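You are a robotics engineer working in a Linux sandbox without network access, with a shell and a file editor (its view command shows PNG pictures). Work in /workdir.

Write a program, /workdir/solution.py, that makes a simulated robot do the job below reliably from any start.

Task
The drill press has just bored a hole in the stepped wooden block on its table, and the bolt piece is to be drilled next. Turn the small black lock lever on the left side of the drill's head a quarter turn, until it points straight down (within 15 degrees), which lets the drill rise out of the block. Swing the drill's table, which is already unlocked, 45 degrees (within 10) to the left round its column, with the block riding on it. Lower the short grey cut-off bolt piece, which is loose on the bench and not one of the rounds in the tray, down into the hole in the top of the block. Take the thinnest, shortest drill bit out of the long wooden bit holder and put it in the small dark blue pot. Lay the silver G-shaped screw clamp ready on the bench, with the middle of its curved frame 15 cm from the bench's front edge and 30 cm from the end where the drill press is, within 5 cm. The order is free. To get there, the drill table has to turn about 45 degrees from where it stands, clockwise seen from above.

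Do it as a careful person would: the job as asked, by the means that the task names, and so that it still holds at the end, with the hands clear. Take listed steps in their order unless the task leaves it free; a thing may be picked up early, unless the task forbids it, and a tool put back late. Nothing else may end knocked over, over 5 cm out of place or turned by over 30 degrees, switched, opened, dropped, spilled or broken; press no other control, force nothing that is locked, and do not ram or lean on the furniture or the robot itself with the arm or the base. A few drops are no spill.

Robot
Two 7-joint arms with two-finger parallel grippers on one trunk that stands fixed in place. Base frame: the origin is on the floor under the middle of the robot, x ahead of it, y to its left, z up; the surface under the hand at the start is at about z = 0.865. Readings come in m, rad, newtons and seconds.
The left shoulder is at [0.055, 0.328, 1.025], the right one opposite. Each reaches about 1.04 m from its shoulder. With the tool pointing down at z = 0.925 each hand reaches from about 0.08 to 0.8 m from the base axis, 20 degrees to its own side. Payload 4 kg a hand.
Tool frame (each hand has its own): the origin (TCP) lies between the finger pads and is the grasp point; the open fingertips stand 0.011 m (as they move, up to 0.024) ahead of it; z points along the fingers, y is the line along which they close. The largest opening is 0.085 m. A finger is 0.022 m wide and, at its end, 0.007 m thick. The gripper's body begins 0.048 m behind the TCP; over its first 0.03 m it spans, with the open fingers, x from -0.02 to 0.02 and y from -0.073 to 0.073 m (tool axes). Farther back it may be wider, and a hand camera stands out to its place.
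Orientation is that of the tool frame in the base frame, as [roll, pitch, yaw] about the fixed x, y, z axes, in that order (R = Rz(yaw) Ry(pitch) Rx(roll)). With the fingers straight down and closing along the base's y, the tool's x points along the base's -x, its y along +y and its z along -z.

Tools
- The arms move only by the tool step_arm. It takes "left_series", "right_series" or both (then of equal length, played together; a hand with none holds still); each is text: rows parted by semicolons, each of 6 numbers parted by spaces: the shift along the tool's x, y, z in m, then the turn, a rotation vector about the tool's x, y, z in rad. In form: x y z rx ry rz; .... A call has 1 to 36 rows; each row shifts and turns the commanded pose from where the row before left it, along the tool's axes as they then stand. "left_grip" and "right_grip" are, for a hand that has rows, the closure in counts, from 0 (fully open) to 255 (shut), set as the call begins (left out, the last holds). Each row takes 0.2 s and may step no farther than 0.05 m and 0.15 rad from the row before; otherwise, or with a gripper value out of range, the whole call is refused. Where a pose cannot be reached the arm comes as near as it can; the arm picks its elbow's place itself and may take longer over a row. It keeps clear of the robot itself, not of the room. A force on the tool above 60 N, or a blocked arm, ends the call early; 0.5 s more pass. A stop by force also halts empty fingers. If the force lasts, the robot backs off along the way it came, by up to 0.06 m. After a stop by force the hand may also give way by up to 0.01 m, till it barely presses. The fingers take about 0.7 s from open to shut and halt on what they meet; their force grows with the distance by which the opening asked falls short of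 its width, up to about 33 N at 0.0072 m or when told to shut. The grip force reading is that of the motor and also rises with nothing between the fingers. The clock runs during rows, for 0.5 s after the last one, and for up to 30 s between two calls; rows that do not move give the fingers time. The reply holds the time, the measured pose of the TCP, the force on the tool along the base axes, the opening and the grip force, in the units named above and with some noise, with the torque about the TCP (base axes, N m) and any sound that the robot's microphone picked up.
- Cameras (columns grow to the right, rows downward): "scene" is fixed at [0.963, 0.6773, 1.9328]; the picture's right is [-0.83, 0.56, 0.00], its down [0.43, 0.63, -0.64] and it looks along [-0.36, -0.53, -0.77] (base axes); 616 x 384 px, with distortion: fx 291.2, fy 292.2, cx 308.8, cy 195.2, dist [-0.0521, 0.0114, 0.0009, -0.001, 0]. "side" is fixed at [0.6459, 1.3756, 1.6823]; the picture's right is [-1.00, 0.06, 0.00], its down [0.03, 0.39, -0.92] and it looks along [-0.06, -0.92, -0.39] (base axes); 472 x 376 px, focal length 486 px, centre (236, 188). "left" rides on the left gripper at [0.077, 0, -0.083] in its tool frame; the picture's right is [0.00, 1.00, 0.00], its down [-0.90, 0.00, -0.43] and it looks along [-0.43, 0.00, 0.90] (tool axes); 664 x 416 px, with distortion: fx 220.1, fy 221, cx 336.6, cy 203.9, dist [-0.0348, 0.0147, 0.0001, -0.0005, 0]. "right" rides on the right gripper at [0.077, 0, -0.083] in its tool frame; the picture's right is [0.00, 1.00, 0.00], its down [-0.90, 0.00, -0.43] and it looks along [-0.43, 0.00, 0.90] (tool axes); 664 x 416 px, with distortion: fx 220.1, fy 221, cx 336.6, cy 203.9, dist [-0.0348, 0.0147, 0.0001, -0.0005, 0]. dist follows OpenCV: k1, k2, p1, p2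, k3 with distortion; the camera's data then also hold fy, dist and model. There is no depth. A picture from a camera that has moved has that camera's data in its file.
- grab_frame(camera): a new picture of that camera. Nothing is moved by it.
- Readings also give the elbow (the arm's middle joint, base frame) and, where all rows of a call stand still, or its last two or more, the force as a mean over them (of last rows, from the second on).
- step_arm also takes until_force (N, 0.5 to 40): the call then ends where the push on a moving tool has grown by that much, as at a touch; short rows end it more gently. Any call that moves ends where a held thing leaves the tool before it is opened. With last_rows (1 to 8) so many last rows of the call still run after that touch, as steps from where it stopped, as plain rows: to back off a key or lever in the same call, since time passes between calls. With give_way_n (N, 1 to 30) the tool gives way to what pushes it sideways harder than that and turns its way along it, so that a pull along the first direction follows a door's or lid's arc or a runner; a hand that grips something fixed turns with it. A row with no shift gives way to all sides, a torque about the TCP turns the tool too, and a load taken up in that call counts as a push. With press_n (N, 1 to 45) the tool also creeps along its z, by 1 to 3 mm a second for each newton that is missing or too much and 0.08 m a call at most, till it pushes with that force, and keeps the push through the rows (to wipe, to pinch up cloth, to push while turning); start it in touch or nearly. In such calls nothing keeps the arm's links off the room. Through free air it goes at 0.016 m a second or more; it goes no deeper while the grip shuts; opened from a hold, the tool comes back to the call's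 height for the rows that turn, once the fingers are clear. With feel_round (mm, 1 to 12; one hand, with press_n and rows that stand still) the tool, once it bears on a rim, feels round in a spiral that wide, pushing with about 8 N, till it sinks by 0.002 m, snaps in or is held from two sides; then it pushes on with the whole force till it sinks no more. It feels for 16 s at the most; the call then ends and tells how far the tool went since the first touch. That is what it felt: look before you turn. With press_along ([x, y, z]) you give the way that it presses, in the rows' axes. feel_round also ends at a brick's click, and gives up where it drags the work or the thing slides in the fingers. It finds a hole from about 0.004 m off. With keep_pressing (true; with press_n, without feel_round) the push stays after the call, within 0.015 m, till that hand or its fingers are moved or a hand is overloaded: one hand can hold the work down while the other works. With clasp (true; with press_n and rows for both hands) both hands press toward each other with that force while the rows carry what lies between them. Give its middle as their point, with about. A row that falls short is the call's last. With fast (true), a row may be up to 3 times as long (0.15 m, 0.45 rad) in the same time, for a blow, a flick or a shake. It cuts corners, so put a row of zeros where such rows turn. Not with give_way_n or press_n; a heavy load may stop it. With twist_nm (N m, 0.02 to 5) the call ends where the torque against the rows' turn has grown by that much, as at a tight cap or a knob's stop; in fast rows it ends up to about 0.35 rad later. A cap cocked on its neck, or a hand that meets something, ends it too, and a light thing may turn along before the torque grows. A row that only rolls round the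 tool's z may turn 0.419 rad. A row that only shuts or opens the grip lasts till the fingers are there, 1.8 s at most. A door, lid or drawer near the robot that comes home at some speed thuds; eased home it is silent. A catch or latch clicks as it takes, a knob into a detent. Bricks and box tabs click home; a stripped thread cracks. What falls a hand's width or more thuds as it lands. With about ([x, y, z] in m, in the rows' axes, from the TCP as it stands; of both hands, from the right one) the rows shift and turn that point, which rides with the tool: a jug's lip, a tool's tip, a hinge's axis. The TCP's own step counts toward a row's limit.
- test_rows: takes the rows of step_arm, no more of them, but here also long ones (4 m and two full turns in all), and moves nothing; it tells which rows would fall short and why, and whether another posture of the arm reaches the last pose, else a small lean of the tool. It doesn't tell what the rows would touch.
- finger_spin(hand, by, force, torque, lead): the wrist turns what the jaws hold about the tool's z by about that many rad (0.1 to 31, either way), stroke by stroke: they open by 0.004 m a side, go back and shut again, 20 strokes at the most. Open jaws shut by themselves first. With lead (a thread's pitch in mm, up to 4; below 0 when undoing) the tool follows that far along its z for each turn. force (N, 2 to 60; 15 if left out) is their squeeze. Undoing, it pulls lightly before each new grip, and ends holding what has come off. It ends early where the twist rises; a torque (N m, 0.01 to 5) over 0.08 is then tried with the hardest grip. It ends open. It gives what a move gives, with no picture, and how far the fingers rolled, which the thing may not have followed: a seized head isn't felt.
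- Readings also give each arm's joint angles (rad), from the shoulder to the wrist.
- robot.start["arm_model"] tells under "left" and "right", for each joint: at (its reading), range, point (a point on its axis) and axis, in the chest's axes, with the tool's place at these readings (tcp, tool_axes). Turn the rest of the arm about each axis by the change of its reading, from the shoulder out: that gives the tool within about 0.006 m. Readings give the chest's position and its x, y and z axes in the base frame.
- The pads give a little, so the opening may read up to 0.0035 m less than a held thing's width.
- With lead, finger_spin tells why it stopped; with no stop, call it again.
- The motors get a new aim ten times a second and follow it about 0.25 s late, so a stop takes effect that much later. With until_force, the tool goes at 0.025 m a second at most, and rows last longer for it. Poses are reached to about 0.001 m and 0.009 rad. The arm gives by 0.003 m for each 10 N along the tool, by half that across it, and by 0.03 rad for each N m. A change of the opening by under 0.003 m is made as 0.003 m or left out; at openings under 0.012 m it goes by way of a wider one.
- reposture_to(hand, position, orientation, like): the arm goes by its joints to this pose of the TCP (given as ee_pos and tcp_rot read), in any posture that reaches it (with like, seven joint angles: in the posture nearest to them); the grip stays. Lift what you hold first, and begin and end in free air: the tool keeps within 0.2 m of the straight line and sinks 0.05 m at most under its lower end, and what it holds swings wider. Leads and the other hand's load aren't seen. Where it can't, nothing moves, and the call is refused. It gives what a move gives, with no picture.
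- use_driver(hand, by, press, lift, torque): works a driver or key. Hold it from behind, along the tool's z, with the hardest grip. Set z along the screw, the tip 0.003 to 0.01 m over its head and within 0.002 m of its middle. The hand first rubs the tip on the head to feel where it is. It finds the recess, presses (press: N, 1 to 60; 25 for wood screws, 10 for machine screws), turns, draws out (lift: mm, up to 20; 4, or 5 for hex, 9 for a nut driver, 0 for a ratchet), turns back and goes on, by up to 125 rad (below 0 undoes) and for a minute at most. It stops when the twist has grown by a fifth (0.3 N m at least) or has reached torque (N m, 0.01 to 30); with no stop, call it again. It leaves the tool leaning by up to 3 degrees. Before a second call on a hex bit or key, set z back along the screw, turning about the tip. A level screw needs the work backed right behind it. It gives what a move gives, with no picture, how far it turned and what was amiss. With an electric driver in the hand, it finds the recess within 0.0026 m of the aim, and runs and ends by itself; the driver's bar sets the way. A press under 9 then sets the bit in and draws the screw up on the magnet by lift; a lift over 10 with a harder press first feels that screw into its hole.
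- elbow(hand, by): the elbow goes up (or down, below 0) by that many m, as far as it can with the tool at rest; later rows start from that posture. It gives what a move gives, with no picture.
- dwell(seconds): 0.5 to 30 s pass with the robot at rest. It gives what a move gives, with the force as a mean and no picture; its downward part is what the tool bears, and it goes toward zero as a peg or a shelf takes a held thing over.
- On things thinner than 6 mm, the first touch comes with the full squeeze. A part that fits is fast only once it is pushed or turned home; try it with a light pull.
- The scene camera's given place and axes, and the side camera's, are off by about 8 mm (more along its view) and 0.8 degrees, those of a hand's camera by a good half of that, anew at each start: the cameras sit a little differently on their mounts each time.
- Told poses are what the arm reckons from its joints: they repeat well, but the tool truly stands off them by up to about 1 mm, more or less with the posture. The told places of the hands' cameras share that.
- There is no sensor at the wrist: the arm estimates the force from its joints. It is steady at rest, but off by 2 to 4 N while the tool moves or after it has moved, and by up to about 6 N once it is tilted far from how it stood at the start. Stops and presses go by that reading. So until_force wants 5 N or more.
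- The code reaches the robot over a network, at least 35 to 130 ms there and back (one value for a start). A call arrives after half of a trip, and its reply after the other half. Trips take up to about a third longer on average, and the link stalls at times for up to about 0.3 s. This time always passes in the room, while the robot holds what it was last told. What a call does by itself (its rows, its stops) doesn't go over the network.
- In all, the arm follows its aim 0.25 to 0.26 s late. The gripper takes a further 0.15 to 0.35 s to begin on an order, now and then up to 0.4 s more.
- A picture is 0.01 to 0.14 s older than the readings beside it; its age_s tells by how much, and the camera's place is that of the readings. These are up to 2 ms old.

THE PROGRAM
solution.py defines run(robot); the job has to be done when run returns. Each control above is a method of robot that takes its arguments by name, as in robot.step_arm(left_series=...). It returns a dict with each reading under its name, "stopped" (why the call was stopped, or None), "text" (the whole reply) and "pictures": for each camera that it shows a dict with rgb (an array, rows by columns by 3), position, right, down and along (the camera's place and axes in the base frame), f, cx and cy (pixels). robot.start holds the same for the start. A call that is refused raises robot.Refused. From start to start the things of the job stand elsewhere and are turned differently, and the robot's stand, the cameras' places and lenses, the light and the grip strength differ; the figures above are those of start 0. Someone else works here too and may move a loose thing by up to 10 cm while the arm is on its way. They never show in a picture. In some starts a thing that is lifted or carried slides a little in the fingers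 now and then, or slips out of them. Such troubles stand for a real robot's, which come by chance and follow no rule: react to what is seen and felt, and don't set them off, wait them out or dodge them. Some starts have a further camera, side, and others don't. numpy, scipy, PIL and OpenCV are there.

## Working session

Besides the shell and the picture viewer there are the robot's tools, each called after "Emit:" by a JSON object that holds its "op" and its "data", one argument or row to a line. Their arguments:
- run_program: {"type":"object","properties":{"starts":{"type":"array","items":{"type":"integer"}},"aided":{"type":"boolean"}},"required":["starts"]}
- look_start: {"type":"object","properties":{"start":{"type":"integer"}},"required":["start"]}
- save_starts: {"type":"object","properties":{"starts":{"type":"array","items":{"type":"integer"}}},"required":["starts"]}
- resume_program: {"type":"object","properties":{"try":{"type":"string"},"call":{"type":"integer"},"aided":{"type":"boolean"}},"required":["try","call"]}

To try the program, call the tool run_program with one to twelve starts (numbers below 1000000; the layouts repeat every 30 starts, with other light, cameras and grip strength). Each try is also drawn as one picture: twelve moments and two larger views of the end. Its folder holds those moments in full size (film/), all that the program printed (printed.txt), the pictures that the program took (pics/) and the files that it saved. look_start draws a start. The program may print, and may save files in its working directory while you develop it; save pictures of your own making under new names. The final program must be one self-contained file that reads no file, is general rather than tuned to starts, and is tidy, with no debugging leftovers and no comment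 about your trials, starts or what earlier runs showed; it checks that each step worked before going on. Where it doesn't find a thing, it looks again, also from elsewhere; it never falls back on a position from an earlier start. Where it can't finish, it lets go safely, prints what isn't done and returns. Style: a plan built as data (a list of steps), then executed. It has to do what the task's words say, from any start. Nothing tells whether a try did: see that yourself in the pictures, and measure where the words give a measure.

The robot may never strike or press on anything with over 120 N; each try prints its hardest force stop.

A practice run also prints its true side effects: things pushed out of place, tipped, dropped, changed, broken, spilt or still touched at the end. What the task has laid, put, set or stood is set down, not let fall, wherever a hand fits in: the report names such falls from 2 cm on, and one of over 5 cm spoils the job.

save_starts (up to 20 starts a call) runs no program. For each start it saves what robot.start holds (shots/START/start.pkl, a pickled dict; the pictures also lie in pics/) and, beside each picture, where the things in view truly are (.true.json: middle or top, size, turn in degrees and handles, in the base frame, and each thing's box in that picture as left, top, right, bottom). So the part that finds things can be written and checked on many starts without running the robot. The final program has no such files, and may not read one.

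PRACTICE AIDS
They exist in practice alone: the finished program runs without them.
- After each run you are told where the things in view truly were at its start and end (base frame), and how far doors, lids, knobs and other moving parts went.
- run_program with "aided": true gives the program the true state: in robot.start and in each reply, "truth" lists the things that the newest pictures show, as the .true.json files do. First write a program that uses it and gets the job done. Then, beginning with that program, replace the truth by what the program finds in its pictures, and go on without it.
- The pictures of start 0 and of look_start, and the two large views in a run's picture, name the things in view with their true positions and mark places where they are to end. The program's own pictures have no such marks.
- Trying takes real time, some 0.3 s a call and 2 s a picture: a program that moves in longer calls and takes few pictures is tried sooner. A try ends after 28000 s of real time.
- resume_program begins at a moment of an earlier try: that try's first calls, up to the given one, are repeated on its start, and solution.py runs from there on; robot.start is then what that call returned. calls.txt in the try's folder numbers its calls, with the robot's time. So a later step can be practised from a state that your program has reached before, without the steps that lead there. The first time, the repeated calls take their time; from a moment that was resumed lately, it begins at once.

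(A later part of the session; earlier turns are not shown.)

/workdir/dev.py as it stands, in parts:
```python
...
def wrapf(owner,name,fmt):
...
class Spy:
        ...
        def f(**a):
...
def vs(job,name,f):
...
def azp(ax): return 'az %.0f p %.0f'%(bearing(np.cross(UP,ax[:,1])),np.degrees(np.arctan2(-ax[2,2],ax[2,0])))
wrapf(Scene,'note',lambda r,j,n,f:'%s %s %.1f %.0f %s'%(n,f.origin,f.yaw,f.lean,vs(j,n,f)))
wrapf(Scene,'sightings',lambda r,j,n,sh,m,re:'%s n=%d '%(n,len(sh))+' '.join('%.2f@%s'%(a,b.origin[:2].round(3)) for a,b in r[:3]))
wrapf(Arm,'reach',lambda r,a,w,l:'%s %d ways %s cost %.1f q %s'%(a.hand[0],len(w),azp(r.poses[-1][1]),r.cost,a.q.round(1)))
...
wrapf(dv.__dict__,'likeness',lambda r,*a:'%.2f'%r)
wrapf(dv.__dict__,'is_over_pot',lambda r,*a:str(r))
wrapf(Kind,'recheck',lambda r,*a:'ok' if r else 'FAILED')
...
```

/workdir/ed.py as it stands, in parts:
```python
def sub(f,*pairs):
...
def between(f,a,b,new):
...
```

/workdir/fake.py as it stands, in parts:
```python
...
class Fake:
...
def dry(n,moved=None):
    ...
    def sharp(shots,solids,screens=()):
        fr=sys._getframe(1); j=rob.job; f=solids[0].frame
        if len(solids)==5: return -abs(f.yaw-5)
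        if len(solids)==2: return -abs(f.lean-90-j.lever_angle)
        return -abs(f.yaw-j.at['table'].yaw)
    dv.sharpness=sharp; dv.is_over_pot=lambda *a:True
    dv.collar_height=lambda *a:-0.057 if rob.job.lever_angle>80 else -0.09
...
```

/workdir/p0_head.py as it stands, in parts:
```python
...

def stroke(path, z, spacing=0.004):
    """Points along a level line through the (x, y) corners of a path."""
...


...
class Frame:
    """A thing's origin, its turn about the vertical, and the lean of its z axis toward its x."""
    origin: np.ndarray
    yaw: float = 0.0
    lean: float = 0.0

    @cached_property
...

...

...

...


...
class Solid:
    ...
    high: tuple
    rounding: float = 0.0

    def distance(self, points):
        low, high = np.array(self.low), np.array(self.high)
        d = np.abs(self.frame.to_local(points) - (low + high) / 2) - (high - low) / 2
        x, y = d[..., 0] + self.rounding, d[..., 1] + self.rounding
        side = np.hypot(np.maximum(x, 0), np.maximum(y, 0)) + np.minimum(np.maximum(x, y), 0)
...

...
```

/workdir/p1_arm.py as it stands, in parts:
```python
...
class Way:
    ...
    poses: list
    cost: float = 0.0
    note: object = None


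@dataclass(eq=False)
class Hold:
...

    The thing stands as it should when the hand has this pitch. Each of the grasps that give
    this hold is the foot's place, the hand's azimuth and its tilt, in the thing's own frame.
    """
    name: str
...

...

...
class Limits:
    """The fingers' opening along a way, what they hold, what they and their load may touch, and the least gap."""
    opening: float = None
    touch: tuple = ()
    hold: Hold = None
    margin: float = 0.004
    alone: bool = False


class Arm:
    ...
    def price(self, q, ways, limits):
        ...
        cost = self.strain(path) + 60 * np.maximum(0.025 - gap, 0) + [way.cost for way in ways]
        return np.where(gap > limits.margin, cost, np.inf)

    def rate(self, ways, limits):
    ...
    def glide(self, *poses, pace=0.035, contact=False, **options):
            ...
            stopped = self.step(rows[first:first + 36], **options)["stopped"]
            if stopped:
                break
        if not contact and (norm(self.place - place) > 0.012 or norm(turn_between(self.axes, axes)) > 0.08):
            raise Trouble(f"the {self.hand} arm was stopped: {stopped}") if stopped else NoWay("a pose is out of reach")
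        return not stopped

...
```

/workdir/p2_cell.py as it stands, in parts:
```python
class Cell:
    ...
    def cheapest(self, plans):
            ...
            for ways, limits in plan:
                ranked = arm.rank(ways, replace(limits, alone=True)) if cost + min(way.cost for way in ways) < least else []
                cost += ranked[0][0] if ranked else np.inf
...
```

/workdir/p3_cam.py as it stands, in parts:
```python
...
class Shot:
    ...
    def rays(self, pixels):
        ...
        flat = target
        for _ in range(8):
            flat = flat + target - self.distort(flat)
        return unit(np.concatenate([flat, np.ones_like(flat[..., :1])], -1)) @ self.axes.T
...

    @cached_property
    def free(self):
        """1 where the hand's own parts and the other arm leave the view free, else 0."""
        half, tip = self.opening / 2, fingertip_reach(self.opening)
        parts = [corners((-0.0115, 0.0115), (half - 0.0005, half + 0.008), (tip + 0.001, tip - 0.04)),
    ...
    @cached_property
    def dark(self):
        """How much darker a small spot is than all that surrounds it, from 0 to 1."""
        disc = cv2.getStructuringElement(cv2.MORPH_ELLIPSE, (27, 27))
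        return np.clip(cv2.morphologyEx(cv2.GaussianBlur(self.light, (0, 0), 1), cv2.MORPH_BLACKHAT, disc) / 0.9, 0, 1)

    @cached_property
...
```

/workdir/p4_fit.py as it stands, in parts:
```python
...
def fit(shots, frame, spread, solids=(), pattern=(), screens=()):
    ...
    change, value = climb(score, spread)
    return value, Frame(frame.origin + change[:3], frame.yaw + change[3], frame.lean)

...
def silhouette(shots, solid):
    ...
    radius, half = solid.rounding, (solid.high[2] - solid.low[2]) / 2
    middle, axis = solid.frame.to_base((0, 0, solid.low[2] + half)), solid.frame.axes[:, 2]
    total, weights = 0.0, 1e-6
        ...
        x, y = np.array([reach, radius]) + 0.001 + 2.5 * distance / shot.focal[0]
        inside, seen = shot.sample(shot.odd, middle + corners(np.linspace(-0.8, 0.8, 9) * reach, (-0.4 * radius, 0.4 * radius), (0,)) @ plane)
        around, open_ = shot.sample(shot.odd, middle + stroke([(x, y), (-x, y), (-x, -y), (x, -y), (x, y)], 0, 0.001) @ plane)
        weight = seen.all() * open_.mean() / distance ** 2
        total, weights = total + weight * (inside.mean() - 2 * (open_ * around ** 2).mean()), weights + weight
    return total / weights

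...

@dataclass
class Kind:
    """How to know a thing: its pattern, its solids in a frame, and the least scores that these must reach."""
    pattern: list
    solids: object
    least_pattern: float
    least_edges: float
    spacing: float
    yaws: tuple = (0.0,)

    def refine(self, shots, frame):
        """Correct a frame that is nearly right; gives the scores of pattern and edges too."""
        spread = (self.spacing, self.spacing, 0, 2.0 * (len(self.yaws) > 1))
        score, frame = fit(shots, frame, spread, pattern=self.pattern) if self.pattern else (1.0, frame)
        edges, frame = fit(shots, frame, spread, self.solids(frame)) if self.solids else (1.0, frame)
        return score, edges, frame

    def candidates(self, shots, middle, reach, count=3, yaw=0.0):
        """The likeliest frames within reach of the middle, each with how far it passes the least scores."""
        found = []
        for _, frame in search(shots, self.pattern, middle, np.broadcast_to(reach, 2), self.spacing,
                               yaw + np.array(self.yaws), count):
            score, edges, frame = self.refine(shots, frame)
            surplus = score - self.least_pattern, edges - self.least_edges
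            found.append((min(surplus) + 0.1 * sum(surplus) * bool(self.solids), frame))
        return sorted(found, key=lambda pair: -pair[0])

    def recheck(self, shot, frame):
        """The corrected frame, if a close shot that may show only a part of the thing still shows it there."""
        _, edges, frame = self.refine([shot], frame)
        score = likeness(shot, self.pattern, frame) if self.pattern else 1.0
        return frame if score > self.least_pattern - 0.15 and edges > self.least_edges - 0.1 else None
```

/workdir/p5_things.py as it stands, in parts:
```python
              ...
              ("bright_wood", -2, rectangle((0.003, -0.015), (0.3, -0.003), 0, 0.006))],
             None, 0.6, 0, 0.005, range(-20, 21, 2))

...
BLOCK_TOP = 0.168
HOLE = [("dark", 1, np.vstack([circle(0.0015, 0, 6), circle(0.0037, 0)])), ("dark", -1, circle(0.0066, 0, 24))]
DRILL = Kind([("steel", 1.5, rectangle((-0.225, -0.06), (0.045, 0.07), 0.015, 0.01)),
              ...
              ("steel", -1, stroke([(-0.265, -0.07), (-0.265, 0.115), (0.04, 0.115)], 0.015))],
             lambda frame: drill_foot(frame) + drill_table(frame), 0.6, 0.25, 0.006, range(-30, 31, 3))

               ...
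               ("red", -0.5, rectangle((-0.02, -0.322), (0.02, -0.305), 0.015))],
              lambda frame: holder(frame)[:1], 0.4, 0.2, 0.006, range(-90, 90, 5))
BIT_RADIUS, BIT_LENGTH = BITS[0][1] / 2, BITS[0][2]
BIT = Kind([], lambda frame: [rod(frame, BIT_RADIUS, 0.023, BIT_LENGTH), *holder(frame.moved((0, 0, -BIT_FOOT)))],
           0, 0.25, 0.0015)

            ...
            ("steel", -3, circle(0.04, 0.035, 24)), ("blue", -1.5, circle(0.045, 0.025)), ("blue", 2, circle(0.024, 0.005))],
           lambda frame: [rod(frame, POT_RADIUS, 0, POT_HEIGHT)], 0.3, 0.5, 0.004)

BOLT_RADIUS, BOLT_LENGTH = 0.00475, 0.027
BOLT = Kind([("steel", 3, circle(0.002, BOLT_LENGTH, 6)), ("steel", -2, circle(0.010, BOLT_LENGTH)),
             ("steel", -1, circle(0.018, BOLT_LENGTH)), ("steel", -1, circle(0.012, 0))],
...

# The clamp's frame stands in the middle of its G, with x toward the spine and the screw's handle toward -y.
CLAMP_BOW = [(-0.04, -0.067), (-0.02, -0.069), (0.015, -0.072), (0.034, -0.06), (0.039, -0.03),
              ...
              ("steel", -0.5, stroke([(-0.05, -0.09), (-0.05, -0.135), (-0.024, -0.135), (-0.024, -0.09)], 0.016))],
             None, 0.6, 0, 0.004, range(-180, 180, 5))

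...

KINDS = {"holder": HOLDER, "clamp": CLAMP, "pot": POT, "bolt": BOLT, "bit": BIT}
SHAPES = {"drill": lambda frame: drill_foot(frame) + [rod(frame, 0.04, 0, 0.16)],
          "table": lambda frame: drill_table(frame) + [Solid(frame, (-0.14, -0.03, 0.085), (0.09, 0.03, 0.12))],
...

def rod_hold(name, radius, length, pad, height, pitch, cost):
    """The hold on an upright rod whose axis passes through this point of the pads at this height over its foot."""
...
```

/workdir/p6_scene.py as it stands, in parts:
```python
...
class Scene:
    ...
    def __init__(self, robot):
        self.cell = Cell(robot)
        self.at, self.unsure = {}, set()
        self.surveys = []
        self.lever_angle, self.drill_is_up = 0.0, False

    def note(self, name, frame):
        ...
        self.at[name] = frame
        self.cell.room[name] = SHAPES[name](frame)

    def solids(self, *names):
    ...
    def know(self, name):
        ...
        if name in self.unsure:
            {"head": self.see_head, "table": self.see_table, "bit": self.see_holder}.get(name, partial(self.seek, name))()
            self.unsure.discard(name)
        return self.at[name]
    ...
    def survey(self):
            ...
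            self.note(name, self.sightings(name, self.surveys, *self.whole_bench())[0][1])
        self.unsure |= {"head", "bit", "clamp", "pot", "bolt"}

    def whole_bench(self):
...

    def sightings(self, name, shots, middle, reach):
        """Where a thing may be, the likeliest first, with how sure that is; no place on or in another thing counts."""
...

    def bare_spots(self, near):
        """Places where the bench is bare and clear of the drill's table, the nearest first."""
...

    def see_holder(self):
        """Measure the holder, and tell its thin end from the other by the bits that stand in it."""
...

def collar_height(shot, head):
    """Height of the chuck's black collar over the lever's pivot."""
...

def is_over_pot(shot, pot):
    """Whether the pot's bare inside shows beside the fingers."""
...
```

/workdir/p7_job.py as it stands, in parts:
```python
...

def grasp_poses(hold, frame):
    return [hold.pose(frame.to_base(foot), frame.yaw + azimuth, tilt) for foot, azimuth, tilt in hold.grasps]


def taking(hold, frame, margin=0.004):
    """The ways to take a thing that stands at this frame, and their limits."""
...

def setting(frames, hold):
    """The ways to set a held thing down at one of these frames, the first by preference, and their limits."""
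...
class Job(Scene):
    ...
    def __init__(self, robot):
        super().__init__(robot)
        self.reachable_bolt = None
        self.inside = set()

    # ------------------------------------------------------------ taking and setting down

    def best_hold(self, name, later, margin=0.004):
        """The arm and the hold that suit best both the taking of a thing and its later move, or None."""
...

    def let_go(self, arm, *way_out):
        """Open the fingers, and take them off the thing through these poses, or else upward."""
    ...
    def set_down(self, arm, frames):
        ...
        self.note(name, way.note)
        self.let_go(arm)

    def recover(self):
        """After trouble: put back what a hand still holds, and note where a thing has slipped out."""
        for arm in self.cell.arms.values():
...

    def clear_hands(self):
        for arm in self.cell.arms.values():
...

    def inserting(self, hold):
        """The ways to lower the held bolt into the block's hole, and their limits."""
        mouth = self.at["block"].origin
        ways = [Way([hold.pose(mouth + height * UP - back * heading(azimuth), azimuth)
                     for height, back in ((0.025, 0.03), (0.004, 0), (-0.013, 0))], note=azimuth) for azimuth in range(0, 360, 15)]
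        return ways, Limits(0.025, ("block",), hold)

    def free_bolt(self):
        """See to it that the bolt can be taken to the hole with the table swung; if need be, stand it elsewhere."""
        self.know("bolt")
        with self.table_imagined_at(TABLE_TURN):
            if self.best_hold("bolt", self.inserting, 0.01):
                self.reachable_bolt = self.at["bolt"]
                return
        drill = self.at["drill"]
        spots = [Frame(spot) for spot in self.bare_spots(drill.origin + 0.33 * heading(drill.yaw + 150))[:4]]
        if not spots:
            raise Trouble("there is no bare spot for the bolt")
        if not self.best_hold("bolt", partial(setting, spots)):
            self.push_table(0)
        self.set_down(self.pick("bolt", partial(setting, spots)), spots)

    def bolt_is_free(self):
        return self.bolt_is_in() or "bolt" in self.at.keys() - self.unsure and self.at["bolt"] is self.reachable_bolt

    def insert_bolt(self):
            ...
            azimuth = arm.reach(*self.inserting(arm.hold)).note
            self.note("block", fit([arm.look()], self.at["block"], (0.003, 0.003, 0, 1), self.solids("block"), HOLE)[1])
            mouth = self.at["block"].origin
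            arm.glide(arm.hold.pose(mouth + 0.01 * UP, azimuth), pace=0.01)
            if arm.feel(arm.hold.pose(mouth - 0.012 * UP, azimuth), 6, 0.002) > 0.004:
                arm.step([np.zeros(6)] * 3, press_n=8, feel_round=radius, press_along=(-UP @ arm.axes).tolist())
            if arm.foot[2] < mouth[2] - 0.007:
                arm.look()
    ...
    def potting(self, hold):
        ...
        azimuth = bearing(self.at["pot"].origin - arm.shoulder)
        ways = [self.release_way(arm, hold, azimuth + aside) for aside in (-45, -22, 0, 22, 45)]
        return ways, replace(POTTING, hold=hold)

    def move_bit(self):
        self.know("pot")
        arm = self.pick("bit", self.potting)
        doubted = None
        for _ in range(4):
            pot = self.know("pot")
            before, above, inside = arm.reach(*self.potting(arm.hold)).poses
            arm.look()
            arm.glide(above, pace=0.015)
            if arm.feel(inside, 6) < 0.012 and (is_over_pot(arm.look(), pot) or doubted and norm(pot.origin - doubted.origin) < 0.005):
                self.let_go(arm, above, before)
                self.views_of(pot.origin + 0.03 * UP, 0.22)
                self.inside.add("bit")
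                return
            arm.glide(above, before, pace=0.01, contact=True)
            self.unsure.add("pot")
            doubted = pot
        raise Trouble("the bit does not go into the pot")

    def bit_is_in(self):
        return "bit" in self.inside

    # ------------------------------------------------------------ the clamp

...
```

View /workdir/v/a.png

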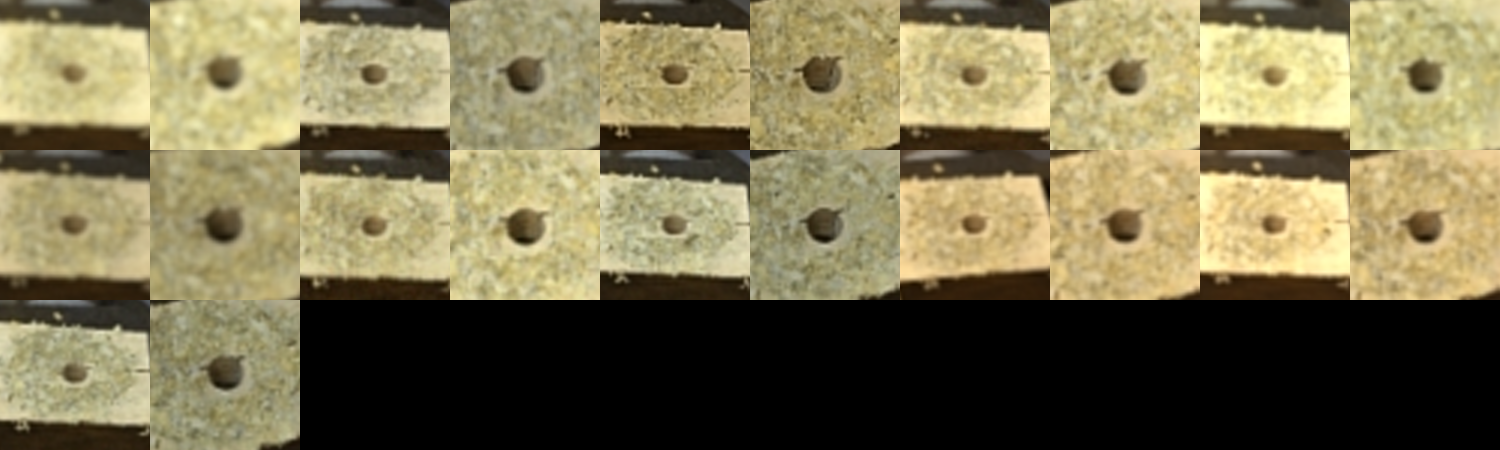

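```bash
cd /workdir && mkdir -p old/v5 && cp p*.py dev.py fake.py old/v5/ && python - <<'E'
from ed import *
# ---- geometry
sub('p0_head.py','''    """A thing's origin, its turn about the vertical, and the lean of its z axis toward its x."""
    origin: np.ndarray
    yaw: float = 0.0
    lean: float = 0.0
''','''    """A thing's origin, its turn about the vertical, the lean of its z axis toward its x, and whether it has fallen over."""
    origin: np.ndarray
    yaw: float = 0.0
    lean: float = 0.0
    fallen: bool = False
''','''def stroke(path, z, spacing=0.004):''','''def disc(radius, z, spacing):
    points = rectangle((-radius, -radius), (radius, radius), z, spacing)
    return points[norm(points[:, :2]) <= radius]


def border(x, y, z, spacing):
    """Points along a level rectangle's sides, which are this far from its middle."""
    return stroke([(x, y), (-x, y), (-x, -y), (x, -y), (x, y)], z, spacing)


def stroke(path, z, spacing=0.004):''')
# ---- arm
sub('p1_arm.py','''    The thing stands as it should when the hand has this pitch. Each of the grasps that give
    this hold is the foot's place, the hand's azimuth and its tilt, in the thing's own frame.
''','''    The thing stands as it should when the hand has this pitch. Each of the grasps that give this
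    hold is the foot's place and the hand's azimuth in the thing's own frame, the hand's tilt, and a cost.
''','''    cost: float = 0.0

    def pose(''','''    cost: float = 0.0
    foot_is_free: bool = True

    def pose(''','''    """The fingers' opening along a way, what they hold, what they and their load may touch, and the least gap."""
''','''    """The fingers' opening along a way, what they and their load may touch, what they hold, the least gap,
    the poses that the arm should be able to go on to, and whether the other arm is out of the way by then."""
''','''    margin: float = 0.004
    alone: bool = False
''','''    margin: float = 0.004
    onward: tuple = ()
    alone: bool = False
''','''        return np.where(gap > limits.margin, cost, np.inf)
''','''        good = gap > limits.margin
        if limits.onward and good.any():
            ahead, gets_there = self.trace(path[good, -1], [limits.onward] * good.sum())
            cost[good] += np.where(gets_there, 0.3 * self.strain(ahead), 4)
        return np.where(good, cost, np.inf)
''','''            if stopped:
                break
        if not contact''','''            if stopped:
                break
        if self.hold and "left the tool" in (stopped or ""):
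            return self.glide(poses[-1], pace=pace, contact=contact, **options)
        if not contact''')
sub('p2_cell.py','min(way.cost for way in ways) < least','min((way.cost for way in ways), default=np.inf) < least')
# ---- camera
sub('p3_cam.py','''    @cached_property
    def edges(self):''','''    metal = cached_property(lambda self: self.steel * self.odd)

    @cached_property
    def edges(self):''','''    def dark(self):
        """How much darker a small spot is than all that surrounds it, from 0 to 1."""
        disc = cv2.getStructuringElement(cv2.MORPH_ELLIPSE, (27, 27))
        return np.clip(cv2.morphologyEx(cv2.GaussianBlur(self.light, (0, 0), 1), cv2.MORPH_BLACKHAT, disc) / 0.9, 0, 1)
''','''    def odd_placeholder(self):
        pass
''','''    @cached_property
    def odd_placeholder(self):
        pass
''','''    def darker(self, pixels, step):
        """How much darker a spot or line, narrower than so many pixels, is than its surroundings, from 0 to 1."""
        window = cv2.getStructuringElement(cv2.MORPH_ELLIPSE, (pixels, pixels))
        light = cv2.GaussianBlur(self.light, (0, 0), 0.4 + pixels / 45)
        return np.clip(cv2.morphologyEx(light, cv2.MORPH_BLACKHAT, window) / step, 0, 1)

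    dark_spots = cached_property(lambda self: self.darker(27, 0.9))
    dark_lines = cached_property(lambda self: self.darker(9, 0.4))
''')
sub('p3_cam.py','''        for _ in range(8):
            flat = flat + target - self.distort(flat)''','''        for _ in range(8):
            flat = np.clip(flat + target - self.distort(flat), -3, 3)''')
# ---- fit
sub('p4_fit.py','Frame(frame.origin + change[:3], frame.yaw + change[3], frame.lean)','replace(frame, origin=frame.origin + change[:3], yaw=frame.yaw + change[3])',
'''        inside, seen = shot.sample(shot.odd, middle + corners(np.linspace(-0.8, 0.8, 9) * reach, (-0.4 * radius, 0.4 * radius), (0,)) @ plane)
        around, open_ = shot.sample(shot.odd, middle + stroke([(x, y), (-x, y), (-x, -y), (x, -y), (x, y)], 0, 0.001) @ plane)
        weight = seen.all() * open_.mean() / distance ** 2
        total, weights = total + weight * (inside.mean() - 2 * (open_ * around ** 2).mean()), weights + weight
''','''        body = corners(np.linspace(-0.8, 0.8, 9) * reach, (-0.4 * radius, 0.4 * radius), (0,))
        inside, body_seen = shot.sample(shot.odd, middle + body @ plane)
        around, seen = shot.sample(shot.odd, middle + border(x, y, 0, 0.001) @ plane)
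        weight = body_seen.all() * seen.mean() / distance ** 2
        total, weights = total + weight * (inside.mean() - 2 * (seen * around ** 2).mean()), weights + weight
''')
between('p4_fit.py','@dataclass\nclass Kind:',None,'''@dataclass
class Kind:
    """How to know a thing: its pattern, its solids in a frame, and the least scores of pattern, edges and silhouette."""
    pattern: list
    solids: object
    least: tuple
    spacing: float
    yaws: tuple = (0.0,)
    fallen: bool = False

    def refine(self, shots, frame):
        """Correct a frame that is nearly right; gives the scores of pattern and edges too."""
        spread = (self.spacing, self.spacing, 0, max(np.diff(self.yaws), default=0) / 2)
        score, frame = fit(shots, frame, spread, pattern=self.pattern) if self.pattern else (1.0, frame)
        edges, frame = fit(shots, frame, spread, self.solids(frame)) if self.solids else (1.0, frame)
        return score, edges, frame

    def candidates(self, shots, middle, reach, count=3, yaw=0.0):
        """The likeliest frames within reach of the middle, each with how far it passes the least scores."""
        found = []
        for _, frame in search(shots, self.pattern, middle, np.broadcast_to(reach, 2), self.spacing,
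                               yaw + np.array(self.yaws), count):
            *scores, frame = self.refine(shots, replace(frame, fallen=self.fallen))
            if len(self.least) > 2:
                scores.append(silhouette(shots, *self.solids(frame)))
            surplus = [score - least for score, least in zip(scores, self.least)]
            found.append((min(surplus) + 0.1 * sum(surplus) * bool(self.solids), frame))
        return sorted(found, key=lambda pair: -pair[0])

    def recheck(self, shot, frame):
        """The corrected frame, if a close shot that may show only a part of the thing still shows it there."""
        _, edges, frame = self.refine([shot], frame)
        score = likeness(shot, self.pattern, frame) if self.pattern else sharpness([shot], self.solids(frame)[:1])
        return frame if score > self.least[0] - 0.15 and (not self.solids or edges > self.least[1] - 0.1) else None
''')
# ---- things
sub('p5_things.py','None, 0.6, 0, 0.005, range(-20, 21, 2))','None, (0.6,), 0.005, range(-20, 21, 2))',
'drill_table(frame), 0.6, 0.25, 0.006,','drill_table(frame), (0.6, 0.25), 0.006,',
'[:1], 0.4, 0.2, 0.006,','[:1], (0.4, 0.2), 0.006,',
'''BIT = Kind([], lambda frame: [rod(frame, BIT_RADIUS, 0.023, BIT_LENGTH), *holder(frame.moved((0, 0, -BIT_FOOT)))],
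           0, 0.25, 0.0015)''','''BIT = Kind([], lambda frame: [rod(frame, BIT_RADIUS, 0.027, BIT_LENGTH), *holder(frame.moved((0, 0, -BIT_FOOT)))],
           (0.29, 0.25), 0.0015)''',
'POT_HEIGHT)], 0.3, 0.5, 0.004)','POT_HEIGHT)], (0.3, 0.5), 0.004)',
'None, 0.6, 0, 0.004, range(-180, 180, 5))','None, (0.6,), 0.004, range(-180, 180, 5))',
'[("dark", 1,','[("dark_spots", 1,','("dark", -1,','("dark_spots", -1,')
between('p5_things.py','BOLT = Kind(',"# The clamp's frame",'''BOLT = Kind([("metal", 3, circle(0.002, BOLT_LENGTH, 6)), ("metal", -2, circle(0.010, BOLT_LENGTH)),
             ("metal", -1, circle(0.018, BOLT_LENGTH)), ("metal", -1, circle(0.012, 0))],
            lambda frame: [rod(frame, BOLT_RADIUS, 0, BOLT_LENGTH)], (0.75, 0.38, 0.5), 0.002)

''')
between('p5_things.py','KINDS = {','SHAPES =','''def fallen_rod(radius, length, least, spacing, step):
    """The kind of a rod that lies flat. Its frame stands under its middle, with x along it."""
    half = length / 2
    pattern = [("odd", 1, rectangle((0.002 - half, -0.4 * radius), (half - 0.002, 0.4 * radius), radius, 0.002)),
               ("odd", -1, border(half + 0.005, radius + 0.005, radius, 0.002)),
               *(("odd", -0.3, rectangle((end * (half + 0.004), -radius / 2), (end * (half + 0.007), radius / 2), radius))
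                 for end in (1, -1))]
    return Kind(pattern, lambda frame: [rod(frame.moved((0, 0, radius), lean=90), radius, -half, half)],
                least, spacing, range(0, 180, step), True)


KINDS = {  # as a thing is at first, and as it is once it has fallen over
    "holder": [HOLDER], "clamp": [CLAMP], "pot": [POT],
    "bolt": [BOLT, fallen_rod(BOLT_RADIUS, BOLT_LENGTH, (0.68, 0.38, 0.55), 0.002, 12)],
    "bit": [BIT, fallen_rod(BIT_RADIUS, BIT_LENGTH, (0.6, 0.3, 0.45), 0.0012, 4)]}
''')
between('p5_things.py','def rod_hold(',None,'''def rod_balls(radius, length, foot, pitch):
    return np.array([[*(foot + along * UP @ aim(0, pitch)), radius] for along in np.arange(radius, length, 0.008)])


def upright_hold(name, radius, length, pad, height, pitch, cost):
    """The hold on an upright rod whose axis passes through this point of the pads at this height over its foot."""
    foot = np.array(pad) - height * UP @ aim(0, pitch)
    grasps = [(np.zeros(3), azimuth, 0, 0) for azimuth in range(0, 360, 12)]
    return Hold(name, 2 * radius, foot, pitch, rod_balls(radius, length, foot, pitch), grasps, cost)


def fallen_hold(name, radius, length, pinch, pitch, cost):
    """The hold on a lying rod that the fingertips' lower corners pinch this far from its foot.

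    With a pitch from 90 on, lowering the wrist by a quarter turn stands the rod up. The fingers may
    also come down askew; they turn the rod as they shut.
    """
    axes, side = aim(0, pitch), 1 if pitch >= 90 else -1
    foot = np.array([0.011 * side, 0, fingertip_reach(2 * radius)]) + (radius * UP - side * pinch * heading(0)) @ axes
    grasps = [((length / 2 - pinch) * heading(end) + pinch * heading(end + skew) + radius * UP,
               end + skew + 90 + 90 * side, 90 * side, abs(skew) / 15) for end in (0, 180) for skew in (0, 20, -20, 40, -40)]
    return Hold(name, 2 * radius, foot, pitch - 90 * side, rod_balls(radius, length, foot, pitch - 90 * side), grasps, cost, side > 0)


def clamp_hold(point, width, azimuth, pitch, cost):
    """The hold across the clamp's frame at this point, with the hand leaning along it."""
    axes = aim(azimuth, pitch)
    place = np.array([*point, 0.004 + 0.011 * np.cos(np.radians(pitch))]) - 0.023 * axes[:, 2]
    outline = np.vstack([stroke(CLAMP_BOW, 0.015, 0.025), stroke(CLAMP_SCREW, 0.015, 0.025)])
    balls = np.c_[(outline - place) @ axes, np.full(len(outline), 0.012)]
    return Hold("clamp", width, -place @ axes, pitch, balls, [(np.zeros(3), azimuth, 0, 0)], cost + (90 - pitch) / 40)


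HOLDS = {  # as in KINDS
    "bolt": [[upright_hold("bolt", BOLT_RADIUS, BOLT_LENGTH, (-0.009, 0, 0.0215), 0.0175, *choice)
              for choice in ((50, 0), (40, 0.8), (62, 0.8), (76, 1.6))],
             [fallen_hold("bolt", BOLT_RADIUS, BOLT_LENGTH, *choice)
              for choice in ((0.036, 90, 0), (0.035, 97, 0.5), (0.017, 75, 0.5), (0.015, 60, 0.5), (0.0135, 46, 1))]],
    "bit": [[upright_hold("bit", BIT_RADIUS, BIT_LENGTH, (-0.006, 0, 0.019), 0.052, *choice)
             for choice in ((42, 0), (30, 0.5), (20, 1))],
            [fallen_hold("bit", BIT_RADIUS, BIT_LENGTH, *choice)
             for choice in ((0.054, 108, 0), (0.054, 118, 0.5), (0.032, 75, 0), (0.031, 60, 0.5), (0.030, 46, 1))]],
    "clamp": [[clamp_hold(point, width, along + flip, pitch, cost)
               for point, width, along, cost in (((0.037, -0.02), 0.025, 90, 0), ((-0.002, -0.071), 0.019, 0, 2))
               for pitch in (90, 75, 60) for flip in (0, 180)]]}
''')
# ---- scene
sub('p6_scene.py','''        self.at, self.unsure = {}, set()
        self.surveys = []
''','''        self.at, self.unsure, self.inside = {}, set(), set()
        self.surveys, self.before = [], {}
''','''        self.cell.room[name] = SHAPES[name](frame)
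''','''        self.cell.room[name] = KINDS[name][1].solids(frame) if frame.fallen else SHAPES[name](frame)

    def confirm(self, name, frame):
        """Keep where a thing has been seen from close by, and the pictures so far, which show where it was not."""
        self.note(name, frame)
        self.before[name] = [shot for arm in self.cell.arms.values() for shot in arm.mount.shots]
''','''            {"head": self.see_head, "table": self.see_table, "bit": self.see_holder}.get(name, partial(self.seek, name))()
''','''            getattr(self, f"see_{name}", partial(self.seek, name))()
''','''        self.unsure |= {"head", "bit", "clamp", "pot", "bolt"}
''','''        self.confirm("bit", self.at["holder"].moved((0, 0, BIT_FOOT)))
        self.unsure |= {"head", "bit", "clamp", "pot", "bolt"}
''')
between('p6_scene.py','    def sightings(','    def bare_spots(','''    def ledges(self):
        """The solids on top of which a thing may land instead of on the bench, with their names."""
        return [("drill", self.cell.room["drill"][0]), ("table", self.cell.room["table"][0]),
                *(("block", solid) for solid in self.cell.room["block"])]

    def ground_under(self, point):
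        tops = [solid.top for _, solid in self.ledges() if solid.distance(at_height(point, solid.top)) < 1e-6]
        return at_height(point, max([BENCH_HEIGHT] + [top for top in tops if top < point[2] + 0.015]))

    def may_be_at(self, name, frame):
        """Whether a place is on a surface and in no other thing, and showed no such rod while this one was elsewhere."""
        kind, place = KINDS[name][frame.fallen], frame.origin
        others = self.solids("drill", "block", *({"holder", "clamp", "pot"} - self.unsure - {name}) & set(self.at))
        is_new = (len(kind.least) < 3 or norm(place - self.at.get(name, frame).origin) < 0.015
                  or silhouette(self.before.get(name, ()), *kind.solids(frame)) < 0.35)
        return (is_new and norm(self.ground_under(place) - place) < 0.001
                and all(solid.distance(place + 0.01 * UP) > 0.004 for solid in others))

    def sightings(self, name, shots, middle, reach):
        """Where a loose thing may be, the likeliest first, each with how sure that is."""
        kinds = [kind for kind in KINDS[name] if kind.pattern and (name in self.before or not kind.fallen)]
        areas = [(at_height(middle, BENCH_HEIGHT), reach)]
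        if len(KINDS[name]) > 1 and name in self.before:
            areas += [(at_height(solid.middle, solid.top), 0.12) for _, solid in self.ledges()
                      if solid.distance(at_height(middle, solid.top)) < np.max(reach)]
        count = 2 if name in ("holder", "clamp") or np.max(reach) < 0.05 else 8
        found = [pair for kind, area in product(kinds, areas) for pair in kind.candidates(shots, *area, count)]
        found.sort(key=lambda pair: -pair[0])
        return [pair for pair in found if self.may_be_at(name, pair[1])] or [(-1.0, found[0][1])]

    def views_of(self, target, distance=0.27, pitch=68, aside=22):
        """Two close pictures of a place, from the side of the nearer shoulder."""
        shoulder = min((arm.shoulder for arm in self.cell.arms.values()), key=lambda point: norm(point - target))
        azimuth = bearing(target - shoulder)
        return self.cell.observe(*(vantages(target, distance, azimuth + side * aside, pitch) for side in (1, -1)))

    def suggestions(self, name):
        """Places to look for a loose thing, and from how steeply above and how far aside to look: where it
        last was, then what old and new pictures of the whole bench suggest."""
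        last = self.at[name].origin
        yield last, 68, 22
        yield at_height(last, BENCH_HEIGHT), 48, 40
        for fresh in (False, True):
            if fresh:
                self.surveys = self.cell.observe(*(vantages(spot, 0.3, 0, 70) for spot in self.at["bench"].to_base(SWEEP)))
            if fresh or name not in self.before:
                yield from [(frame.origin, 68, 22) for _, frame in self.sightings(name, self.surveys, *self.whole_bench())[:3]]

    def seek(self, name):
        """Find a loose thing from close by; give the pictures that show it."""
        for place, *view in self.suggestions(name):
            with suppress(NoWay):
                shots = self.views_of(place + 0.02 * UP, 0.27, *view)
                for reach in (0.02, 0.17):
                    surplus, frame = self.sightings(name, shots, place, reach)[0]
                    if surplus > 0.05 * (reach < 0.05):
                        self.confirm(name, frame)
                        return shots
        raise Trouble(f"the {name} is not to be seen")

    def is_still_there(self, name, arm):
        """Whether the hand that has come to a thing sees it in its place; notes what it sees."""
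        frame = KINDS[name][self.at[name].fallen].recheck(arm.look(), self.at[name])
        if frame:
            self.confirm(name, frame)
        else:
            self.unsure.add(name)
        return bool(frame)

''')
between('p6_scene.py','    def see_holder(','def collar_height(','''    # ------------------------------------------------------------ the bolt piece and the drill bit

    def see_bolt(self):
        """Find the bolt; if it was let go over the block, it may be in the hole."""
        if norm(self.at["bolt"].origin - self.at["block"].origin) < 0.04 and shows_bolt(self.see_table(), self.at["block"]):
            self.inside.add("bolt")
        else:
            self.seek("bolt")

    def see_holder(self):
        """Measure the holder, and tell its thin end from the other by the bits that stand in it; give the pictures."""
        shots = self.views_of(self.at["holder"].to_base((0, -0.136, 0.04)), 0.26, 48)
        frame = self.sightings("holder", shots, self.at["holder"].to_base((0, -0.136, 0)), 0.2)[0][1]
        fits = [fit(shots, end, (0.003, 0.003, 0, 1), holder(end)) for end in (frame, frame.moved((0, -0.272, 0), 180))]
        score, frame = max(fits, key=lambda pair: pair[0])
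        if score < 0.22:
            raise Trouble("the bit holder is not to be made out")
        self.note("holder", frame)
        return shots

    def see_bit(self):
        """Find the thinnest bit: in the pot if it was let go near that, else in the holder or lying about."""
        if self.at["bit"].fallen and norm(self.at["bit"].origin - self.at["pot"].origin) < 0.08:
            shots = self.seek("pot")
            if shows_bit(shots, self.at["pot"]) or shows_bit(self.views_of(self.at["pot"].origin, 0.22, 80, 50), self.at["pot"]):
                return self.inside.add("bit")
        shots = self.see_holder()
        slot = self.at["holder"].moved((0, 0, BIT_FOOT))
        if sharpness(shots, BIT.solids(slot)[:1]) > 0.14:
            self.confirm("bit", slot)
        else:
            self.seek("bit")


''')
between('p6_scene.py','def is_over_pot(',None,'''def shows_bolt(shots, block):
    """Whether the bolt's shiny top fills the block's hole, and nothing stands up from there."""
    top, above = block.to_base(disc(0.003, 0.002, 0.001)), block.to_base(disc(0.002, 0.016, 0.001))
    shine = [shot.sample(shot.steel, top)[0].mean() + np.ptp(shot.sample(shot.light, top)[0]) / 2 for shot in shots]
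    return np.mean(shine) > 1.1 and min(shot.sample(shot.odd, above)[0].mean() for shot in shots) < 0.6


def shows_bit(shots, pot):
    """Whether a thin dark line leads from the pot's floor up to its rim."""
    start, aside = corners(range(0, 360, 6), range(-50, 51, 6)).T
    foot, top = 0.02 * heading(start) + POT_FLOOR * UP, -0.024 * heading(start + aside) + POT_HEIGHT * UP
    lines = pot.to_base(np.linspace(foot, top, 14, axis=1)[:, 1:-1])
    total, count = 0.0, 0
    for shot in shots:
        dark, seen = shot.sample(shot.dark_lines, lines)
        seen &= norm((shot.on_level(shot.project(lines), pot.origin[2] + POT_HEIGHT) - pot.origin)[..., :2]) < 0.021
        total, count = total + (dark * seen).sum(1), count + seen.sum(1)
    return (total / np.maximum(count, 12)).max() > 0.3


def is_over_pot(shot, pot):
    """Whether no bench shows, between or beside the fingers, where the pot's mouth should be."""
    return shot.sample(shot.wood, pot.to_base(disc(0.019, POT_HEIGHT, 0.0007)))[0].mean() < 0.025
''')
sub('p0_head.py','''    rounding: float = 0.0

    def distance''','''    rounding: float = 0.0

    middle = property(lambda self: self.frame.to_base(np.add(self.low, self.high) / 2))
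    top = property(lambda self: self.frame.to_base(self.high)[2])

    def distance''')
sub('p4_fit.py','''    middle, axis = solid.frame.to_base((0, 0, solid.low[2] + half)), solid.frame.axes[:, 2]''','''    middle, axis = solid.middle, solid.frame.axes[:, 2]''')
# ---- job
between('p7_job.py','def grasp_poses(','def setting(','''def grasp_poses(hold, frame):
    return [hold.pose(frame.to_base(foot), frame.yaw + azimuth, tilt) for foot, azimuth, tilt, _ in hold.grasps]


''')
sub('p7_job.py','''        self.reachable_bolt = None
        self.inside = set()
''','''        self.reachable_bolt = None
''')
between('p7_job.py','    def best_hold(','    def let_go(','''    def taking(self, hold, margin=0.004, onward=()):
        """The ways to take a thing from where it is, and their limits."""
        frame = self.at[hold.name]
        ways = [Way([backed(pose, APPROACH), pose, raised(pose, LIFT)], hold.cost + hold.grasps[k][3], k)
                for k, pose in enumerate(grasp_poses(hold, frame))]
        under = [name for name, solid in self.ledges() if solid.distance(frame.origin) < 0.002]
        return ways, Limits(hold.width + SLACK, (hold.name, "bench", "clutter", *under), margin=margin, onward=onward)

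    def best_hold(self, name, later, margin=0.004):
        """The arm and the hold that suit best both the taking of a thing and its later move, or None."""
        return self.cell.cheapest({hold: [self.taking(hold, margin), later(hold)] for hold in HOLDS[name][self.at[name].fallen]})

    def pick(self, name, later):
        """Take a loose thing in a posture that suits its later move, and lift it; give the arm that holds it."""
        self.know(name)
        arm, hold = self.best_hold(name, later) or (None, None)
        if not arm:
            self.unsure.add(name)
            raise NoWay(f"neither arm finds a clear way to the {name}")
        self.cell.use(arm).grip(hold.width + SLACK)
        onward = [pose for _, way, _ in arm.rank(*later(hold))[:1] for pose in (arm.detours(way.poses[0])[3], *way.poses)]
        way = arm.reach(*self.taking(hold, onward=onward))
        if not self.is_still_there(name, arm):
            raise Trouble(f"the {name} is no longer where it was seen")
        there = arm.feel(grasp_poses(hold, self.at[name])[way.note], 9) < 0.004 and self.is_still_there(name, arm)
        seen_foot = (self.at[name].to_base(hold.grasps[way.note][0]) - arm.place) @ arm.axes
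        self.unsure.add(name)
        if not (there and 0.6 * hold.width < arm.grip(0) + 0.001 < 1.2 * hold.width + 0.002):
            arm.grip(hold.width + SLACK)
            arm.glide(way.poses[0], pace=0.015, contact=True)
            raise Trouble(f"the {name} did not come between the fingers")
        del self.cell.room[name]
        arm.hold = replace(hold, foot=np.array([seen_foot[0], hold.foot[1], seen_foot[2]]))
        arm.shift(LIFT * UP, pace=0.006)
        return arm

''')
between('p7_job.py','    def recover(','    def clear_hands(','''    def spots_for(self, name):
        """Bare places for a thing, in easy reach before the drill."""
        drill = self.at["drill"]
        near = drill.origin + (0.6 if name == "bit" else 0.33) * heading(drill.yaw + (125 if name == "bit" else 150))
        spots = [replace(self.at[name], origin=spot) for spot in self.bare_spots(near)[:4]]
        if not spots:
            raise Trouble(f"there is no bare spot for the {name}")
        return spots

    def bring_nearer(self, name):
        spots = self.spots_for(name)
        self.set_down(self.pick(name, partial(setting, spots)), spots)

    def recover(self):
        """After trouble: set down what a hand still holds, and note where a thing has slipped out."""
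        for arm in self.cell.arms.values():
            name = arm.hold and arm.hold.name
            with suppress(Trouble):
                if name and not arm.has_slipped:
                    self.set_down(arm, [self.at[name]] if name == "clamp" else self.spots_for(name))
            with suppress(Trouble):
                if arm.hold and not arm.has_slipped:
                    arm.feel(raised((arm.place, arm.axes), BENCH_HEIGHT - arm.foot[2]), 9)
            if arm.hold:
                self.note(name, Frame(self.ground_under(arm.foot), self.at[name].yaw, fallen=name != "clamp"))
                self.let_go(arm)

''')
between('p7_job.py','    def inserting(','    def bolt_is_free(','''    def inserting(self, hold):
        """The ways to lower the held bolt into the block's hole from where the hand sees that, and their limits."""
        mouth, short = self.at["block"].origin, np.interp(hold.pitch, (0, 40), (0.12, 0.03))
        ways = [Way([hold.pose(mouth + height * UP - back * heading(azimuth), azimuth)
                     for height, back in ((0.025, short), (0.006, 0), (-0.013, 0))], note=azimuth)
                for azimuth in range(0, 360, 15) if hold.foot_is_free]
        return ways, Limits(0.025, ("block",), hold)

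    def free_bolt(self):
        """See to it that the bolt can be taken to the hole with the table swung; if need be, put it elsewhere."""
        try:
            self.know("bolt")
        except Trouble:
            self.push_table(TABLE_TURN * (self.table_angle() < TABLE_TURN / 2))
            raise
        with self.table_imagined_at(TABLE_TURN):
            if self.bolt_is_in() or self.best_hold("bolt", self.inserting, 0.008):
                self.reachable_bolt = self.at["bolt"]
                return
        if not self.best_hold("bolt", partial(setting, self.spots_for("bolt"))):
            self.push_table(TABLE_TURN * (self.table_angle() < TABLE_TURN / 2))
        self.bring_nearer("bolt")

''')
sub('p7_job.py','''                arm.look()
                self.let_go(arm)
                self.see_table()
                self.inside.add("bolt")
                return
''','''                self.let_go(arm)
                self.note("bolt", Frame(mouth - 0.024 * UP))
                return self.know("bolt")
''','''        ways = [self.release_way(arm, hold, azimuth + aside) for aside in (-45, -22, 0, 22, 45)]
''','''        ways = [self.release_way(arm, hold, azimuth + aside) for aside in (-45, -22, 0, 22, 45) if hold.foot_is_free]
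''')
between('p7_job.py','    def move_bit(','    def bit_is_in(','''    def move_bit(self):
        self.know("pot")
        fallen = self.know("bit").fallen
        if self.bit_is_in():
            return
        if fallen and not self.best_hold("bit", self.potting):
            self.bring_nearer("bit")
        arm, doubted = self.pick("bit", self.potting), None
        for _ in range(4):
            pot = self.know("pot")
            before, above, inside = arm.reach(*self.potting(arm.hold)).poses
            arm.glide(above, pace=0.015)
            seen_twice = doubted and norm(pot.origin - doubted.origin) < 0.005
            if arm.feel(inside, 6) < 0.012 and (seen_twice or is_over_pot(arm.look(), pot)):
                self.let_go(arm, above, before)
                self.note("bit", Frame(pot.origin, fallen=True))
                return self.know("bit")
            arm.glide(above, before, pace=0.01, contact=True)
            self.unsure.add("pot")
            doubted = pot
        raise Trouble("the bit does not go into the pot")

''')
sub('dev.py',"wrapf(dv.__dict__,'is_over_pot',lambda r,*a:str(r))","for _n in('is_over_pot','shows_bit','shows_bolt'): wrapf(dv.__dict__,_n,lambda r,*a:str(r))",
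"'%s %s %.1f %.0f %s'%(n,f.origin,f.yaw,f.lean,vs(j,n,f))","'%s %s %.1f %s %s'%(n,f.origin,f.yaw,'FALLEN' if f.fallen else '',vs(j,n,f))",
"'%.2f@%s'%(a,b.origin[:2].round(3))","'%.2f@%s%s'%(a,b.origin.round(3),'F'*b.fallen)")
sub('fake.py',"dv.is_over_pot=lambda *a:True","dv.is_over_pot=dv.shows_bit=dv.shows_bolt=lambda *a:True",
"        if len(solids)==5: return","        if fr.f_code.co_name=='see_bit': return 0 if j.at['bit'].fallen else 1\n        if len(solids)==5: return")
E
(OMP_NUM_THREADS=1 python fake.py 3 26 0 1 & OMP_NUM_THREADS=1 python fake.py 7 23 18 4 > /tmp/o2 2>&1; wait; cat /tmp/o2)
```

```text
3  undone [] t 257 cpu 29 calls 137 swings 4 ['bolt(right,50)', 'bolt(right,50)', 'bit(left,30)', 'clamp(left,90)'] foot 0.007 az -6 p 22 q4 0.59
26  undone [] t 268 cpu 28 calls 140 swings 6 ['bolt(right,50)', 'bolt(right,50)', 'bit(left,42)', 'clamp(right,90)'] foot 0.034 az 1 p 36 q4 0.35
0  undone [] t 291 cpu 33 calls 155 swings 4 ['boltNone', 'bolt(left,50)', 'bolt(left,50)', 'bolt(right,50)', 'bolt(left,50)', 'bit(left,42)', 'clamp(left,90)'] foot 0.007 az -41 p 42 q4 1.03
1  undone [] t 275 cpu 31 calls 140 swings 6 ['bolt(right,50)', 'bolt(right,50)', 'bit(left,42)', 'clamp(right,90)'] foot 0.007 az -29 p 42 q4 0.67
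7  undone [] t 257 cpu 27 calls 137 swings 3 ['bolt(left,50)', 'bolt(right,50)', 'bit(left,42)', 'clamp(left,90)'] foot 0.012 az -19 p 34 q4 0.53
23  undone [] t 266 cpu 25 calls 140 swings 5 ['bolt(right,50)', 'bolt(right,50)', 'bit(left,30)', 'clamp(right,90)'] foot 0.034 az 2 p 35 q4 0.36
18  undone [] t 256 cpu 23 calls 136 swings 5 ['bolt(right,50)', 'bolt(right,50)', 'bit(left,30)', 'clamp(left,90)'] foot 0.007 az 25 p 30 q4 1.36
4  undone [] t 301 cpu 32 calls 156 swings 5 ['boltNone', 'bolt(right,50)', 'bolt(right,50)', 'bolt(right,50)', 'bolt(right,50)', 'bit(left,42)', 'clamp(right,90)'] foot 0.012 az -14 p 21 q4 0.56
```

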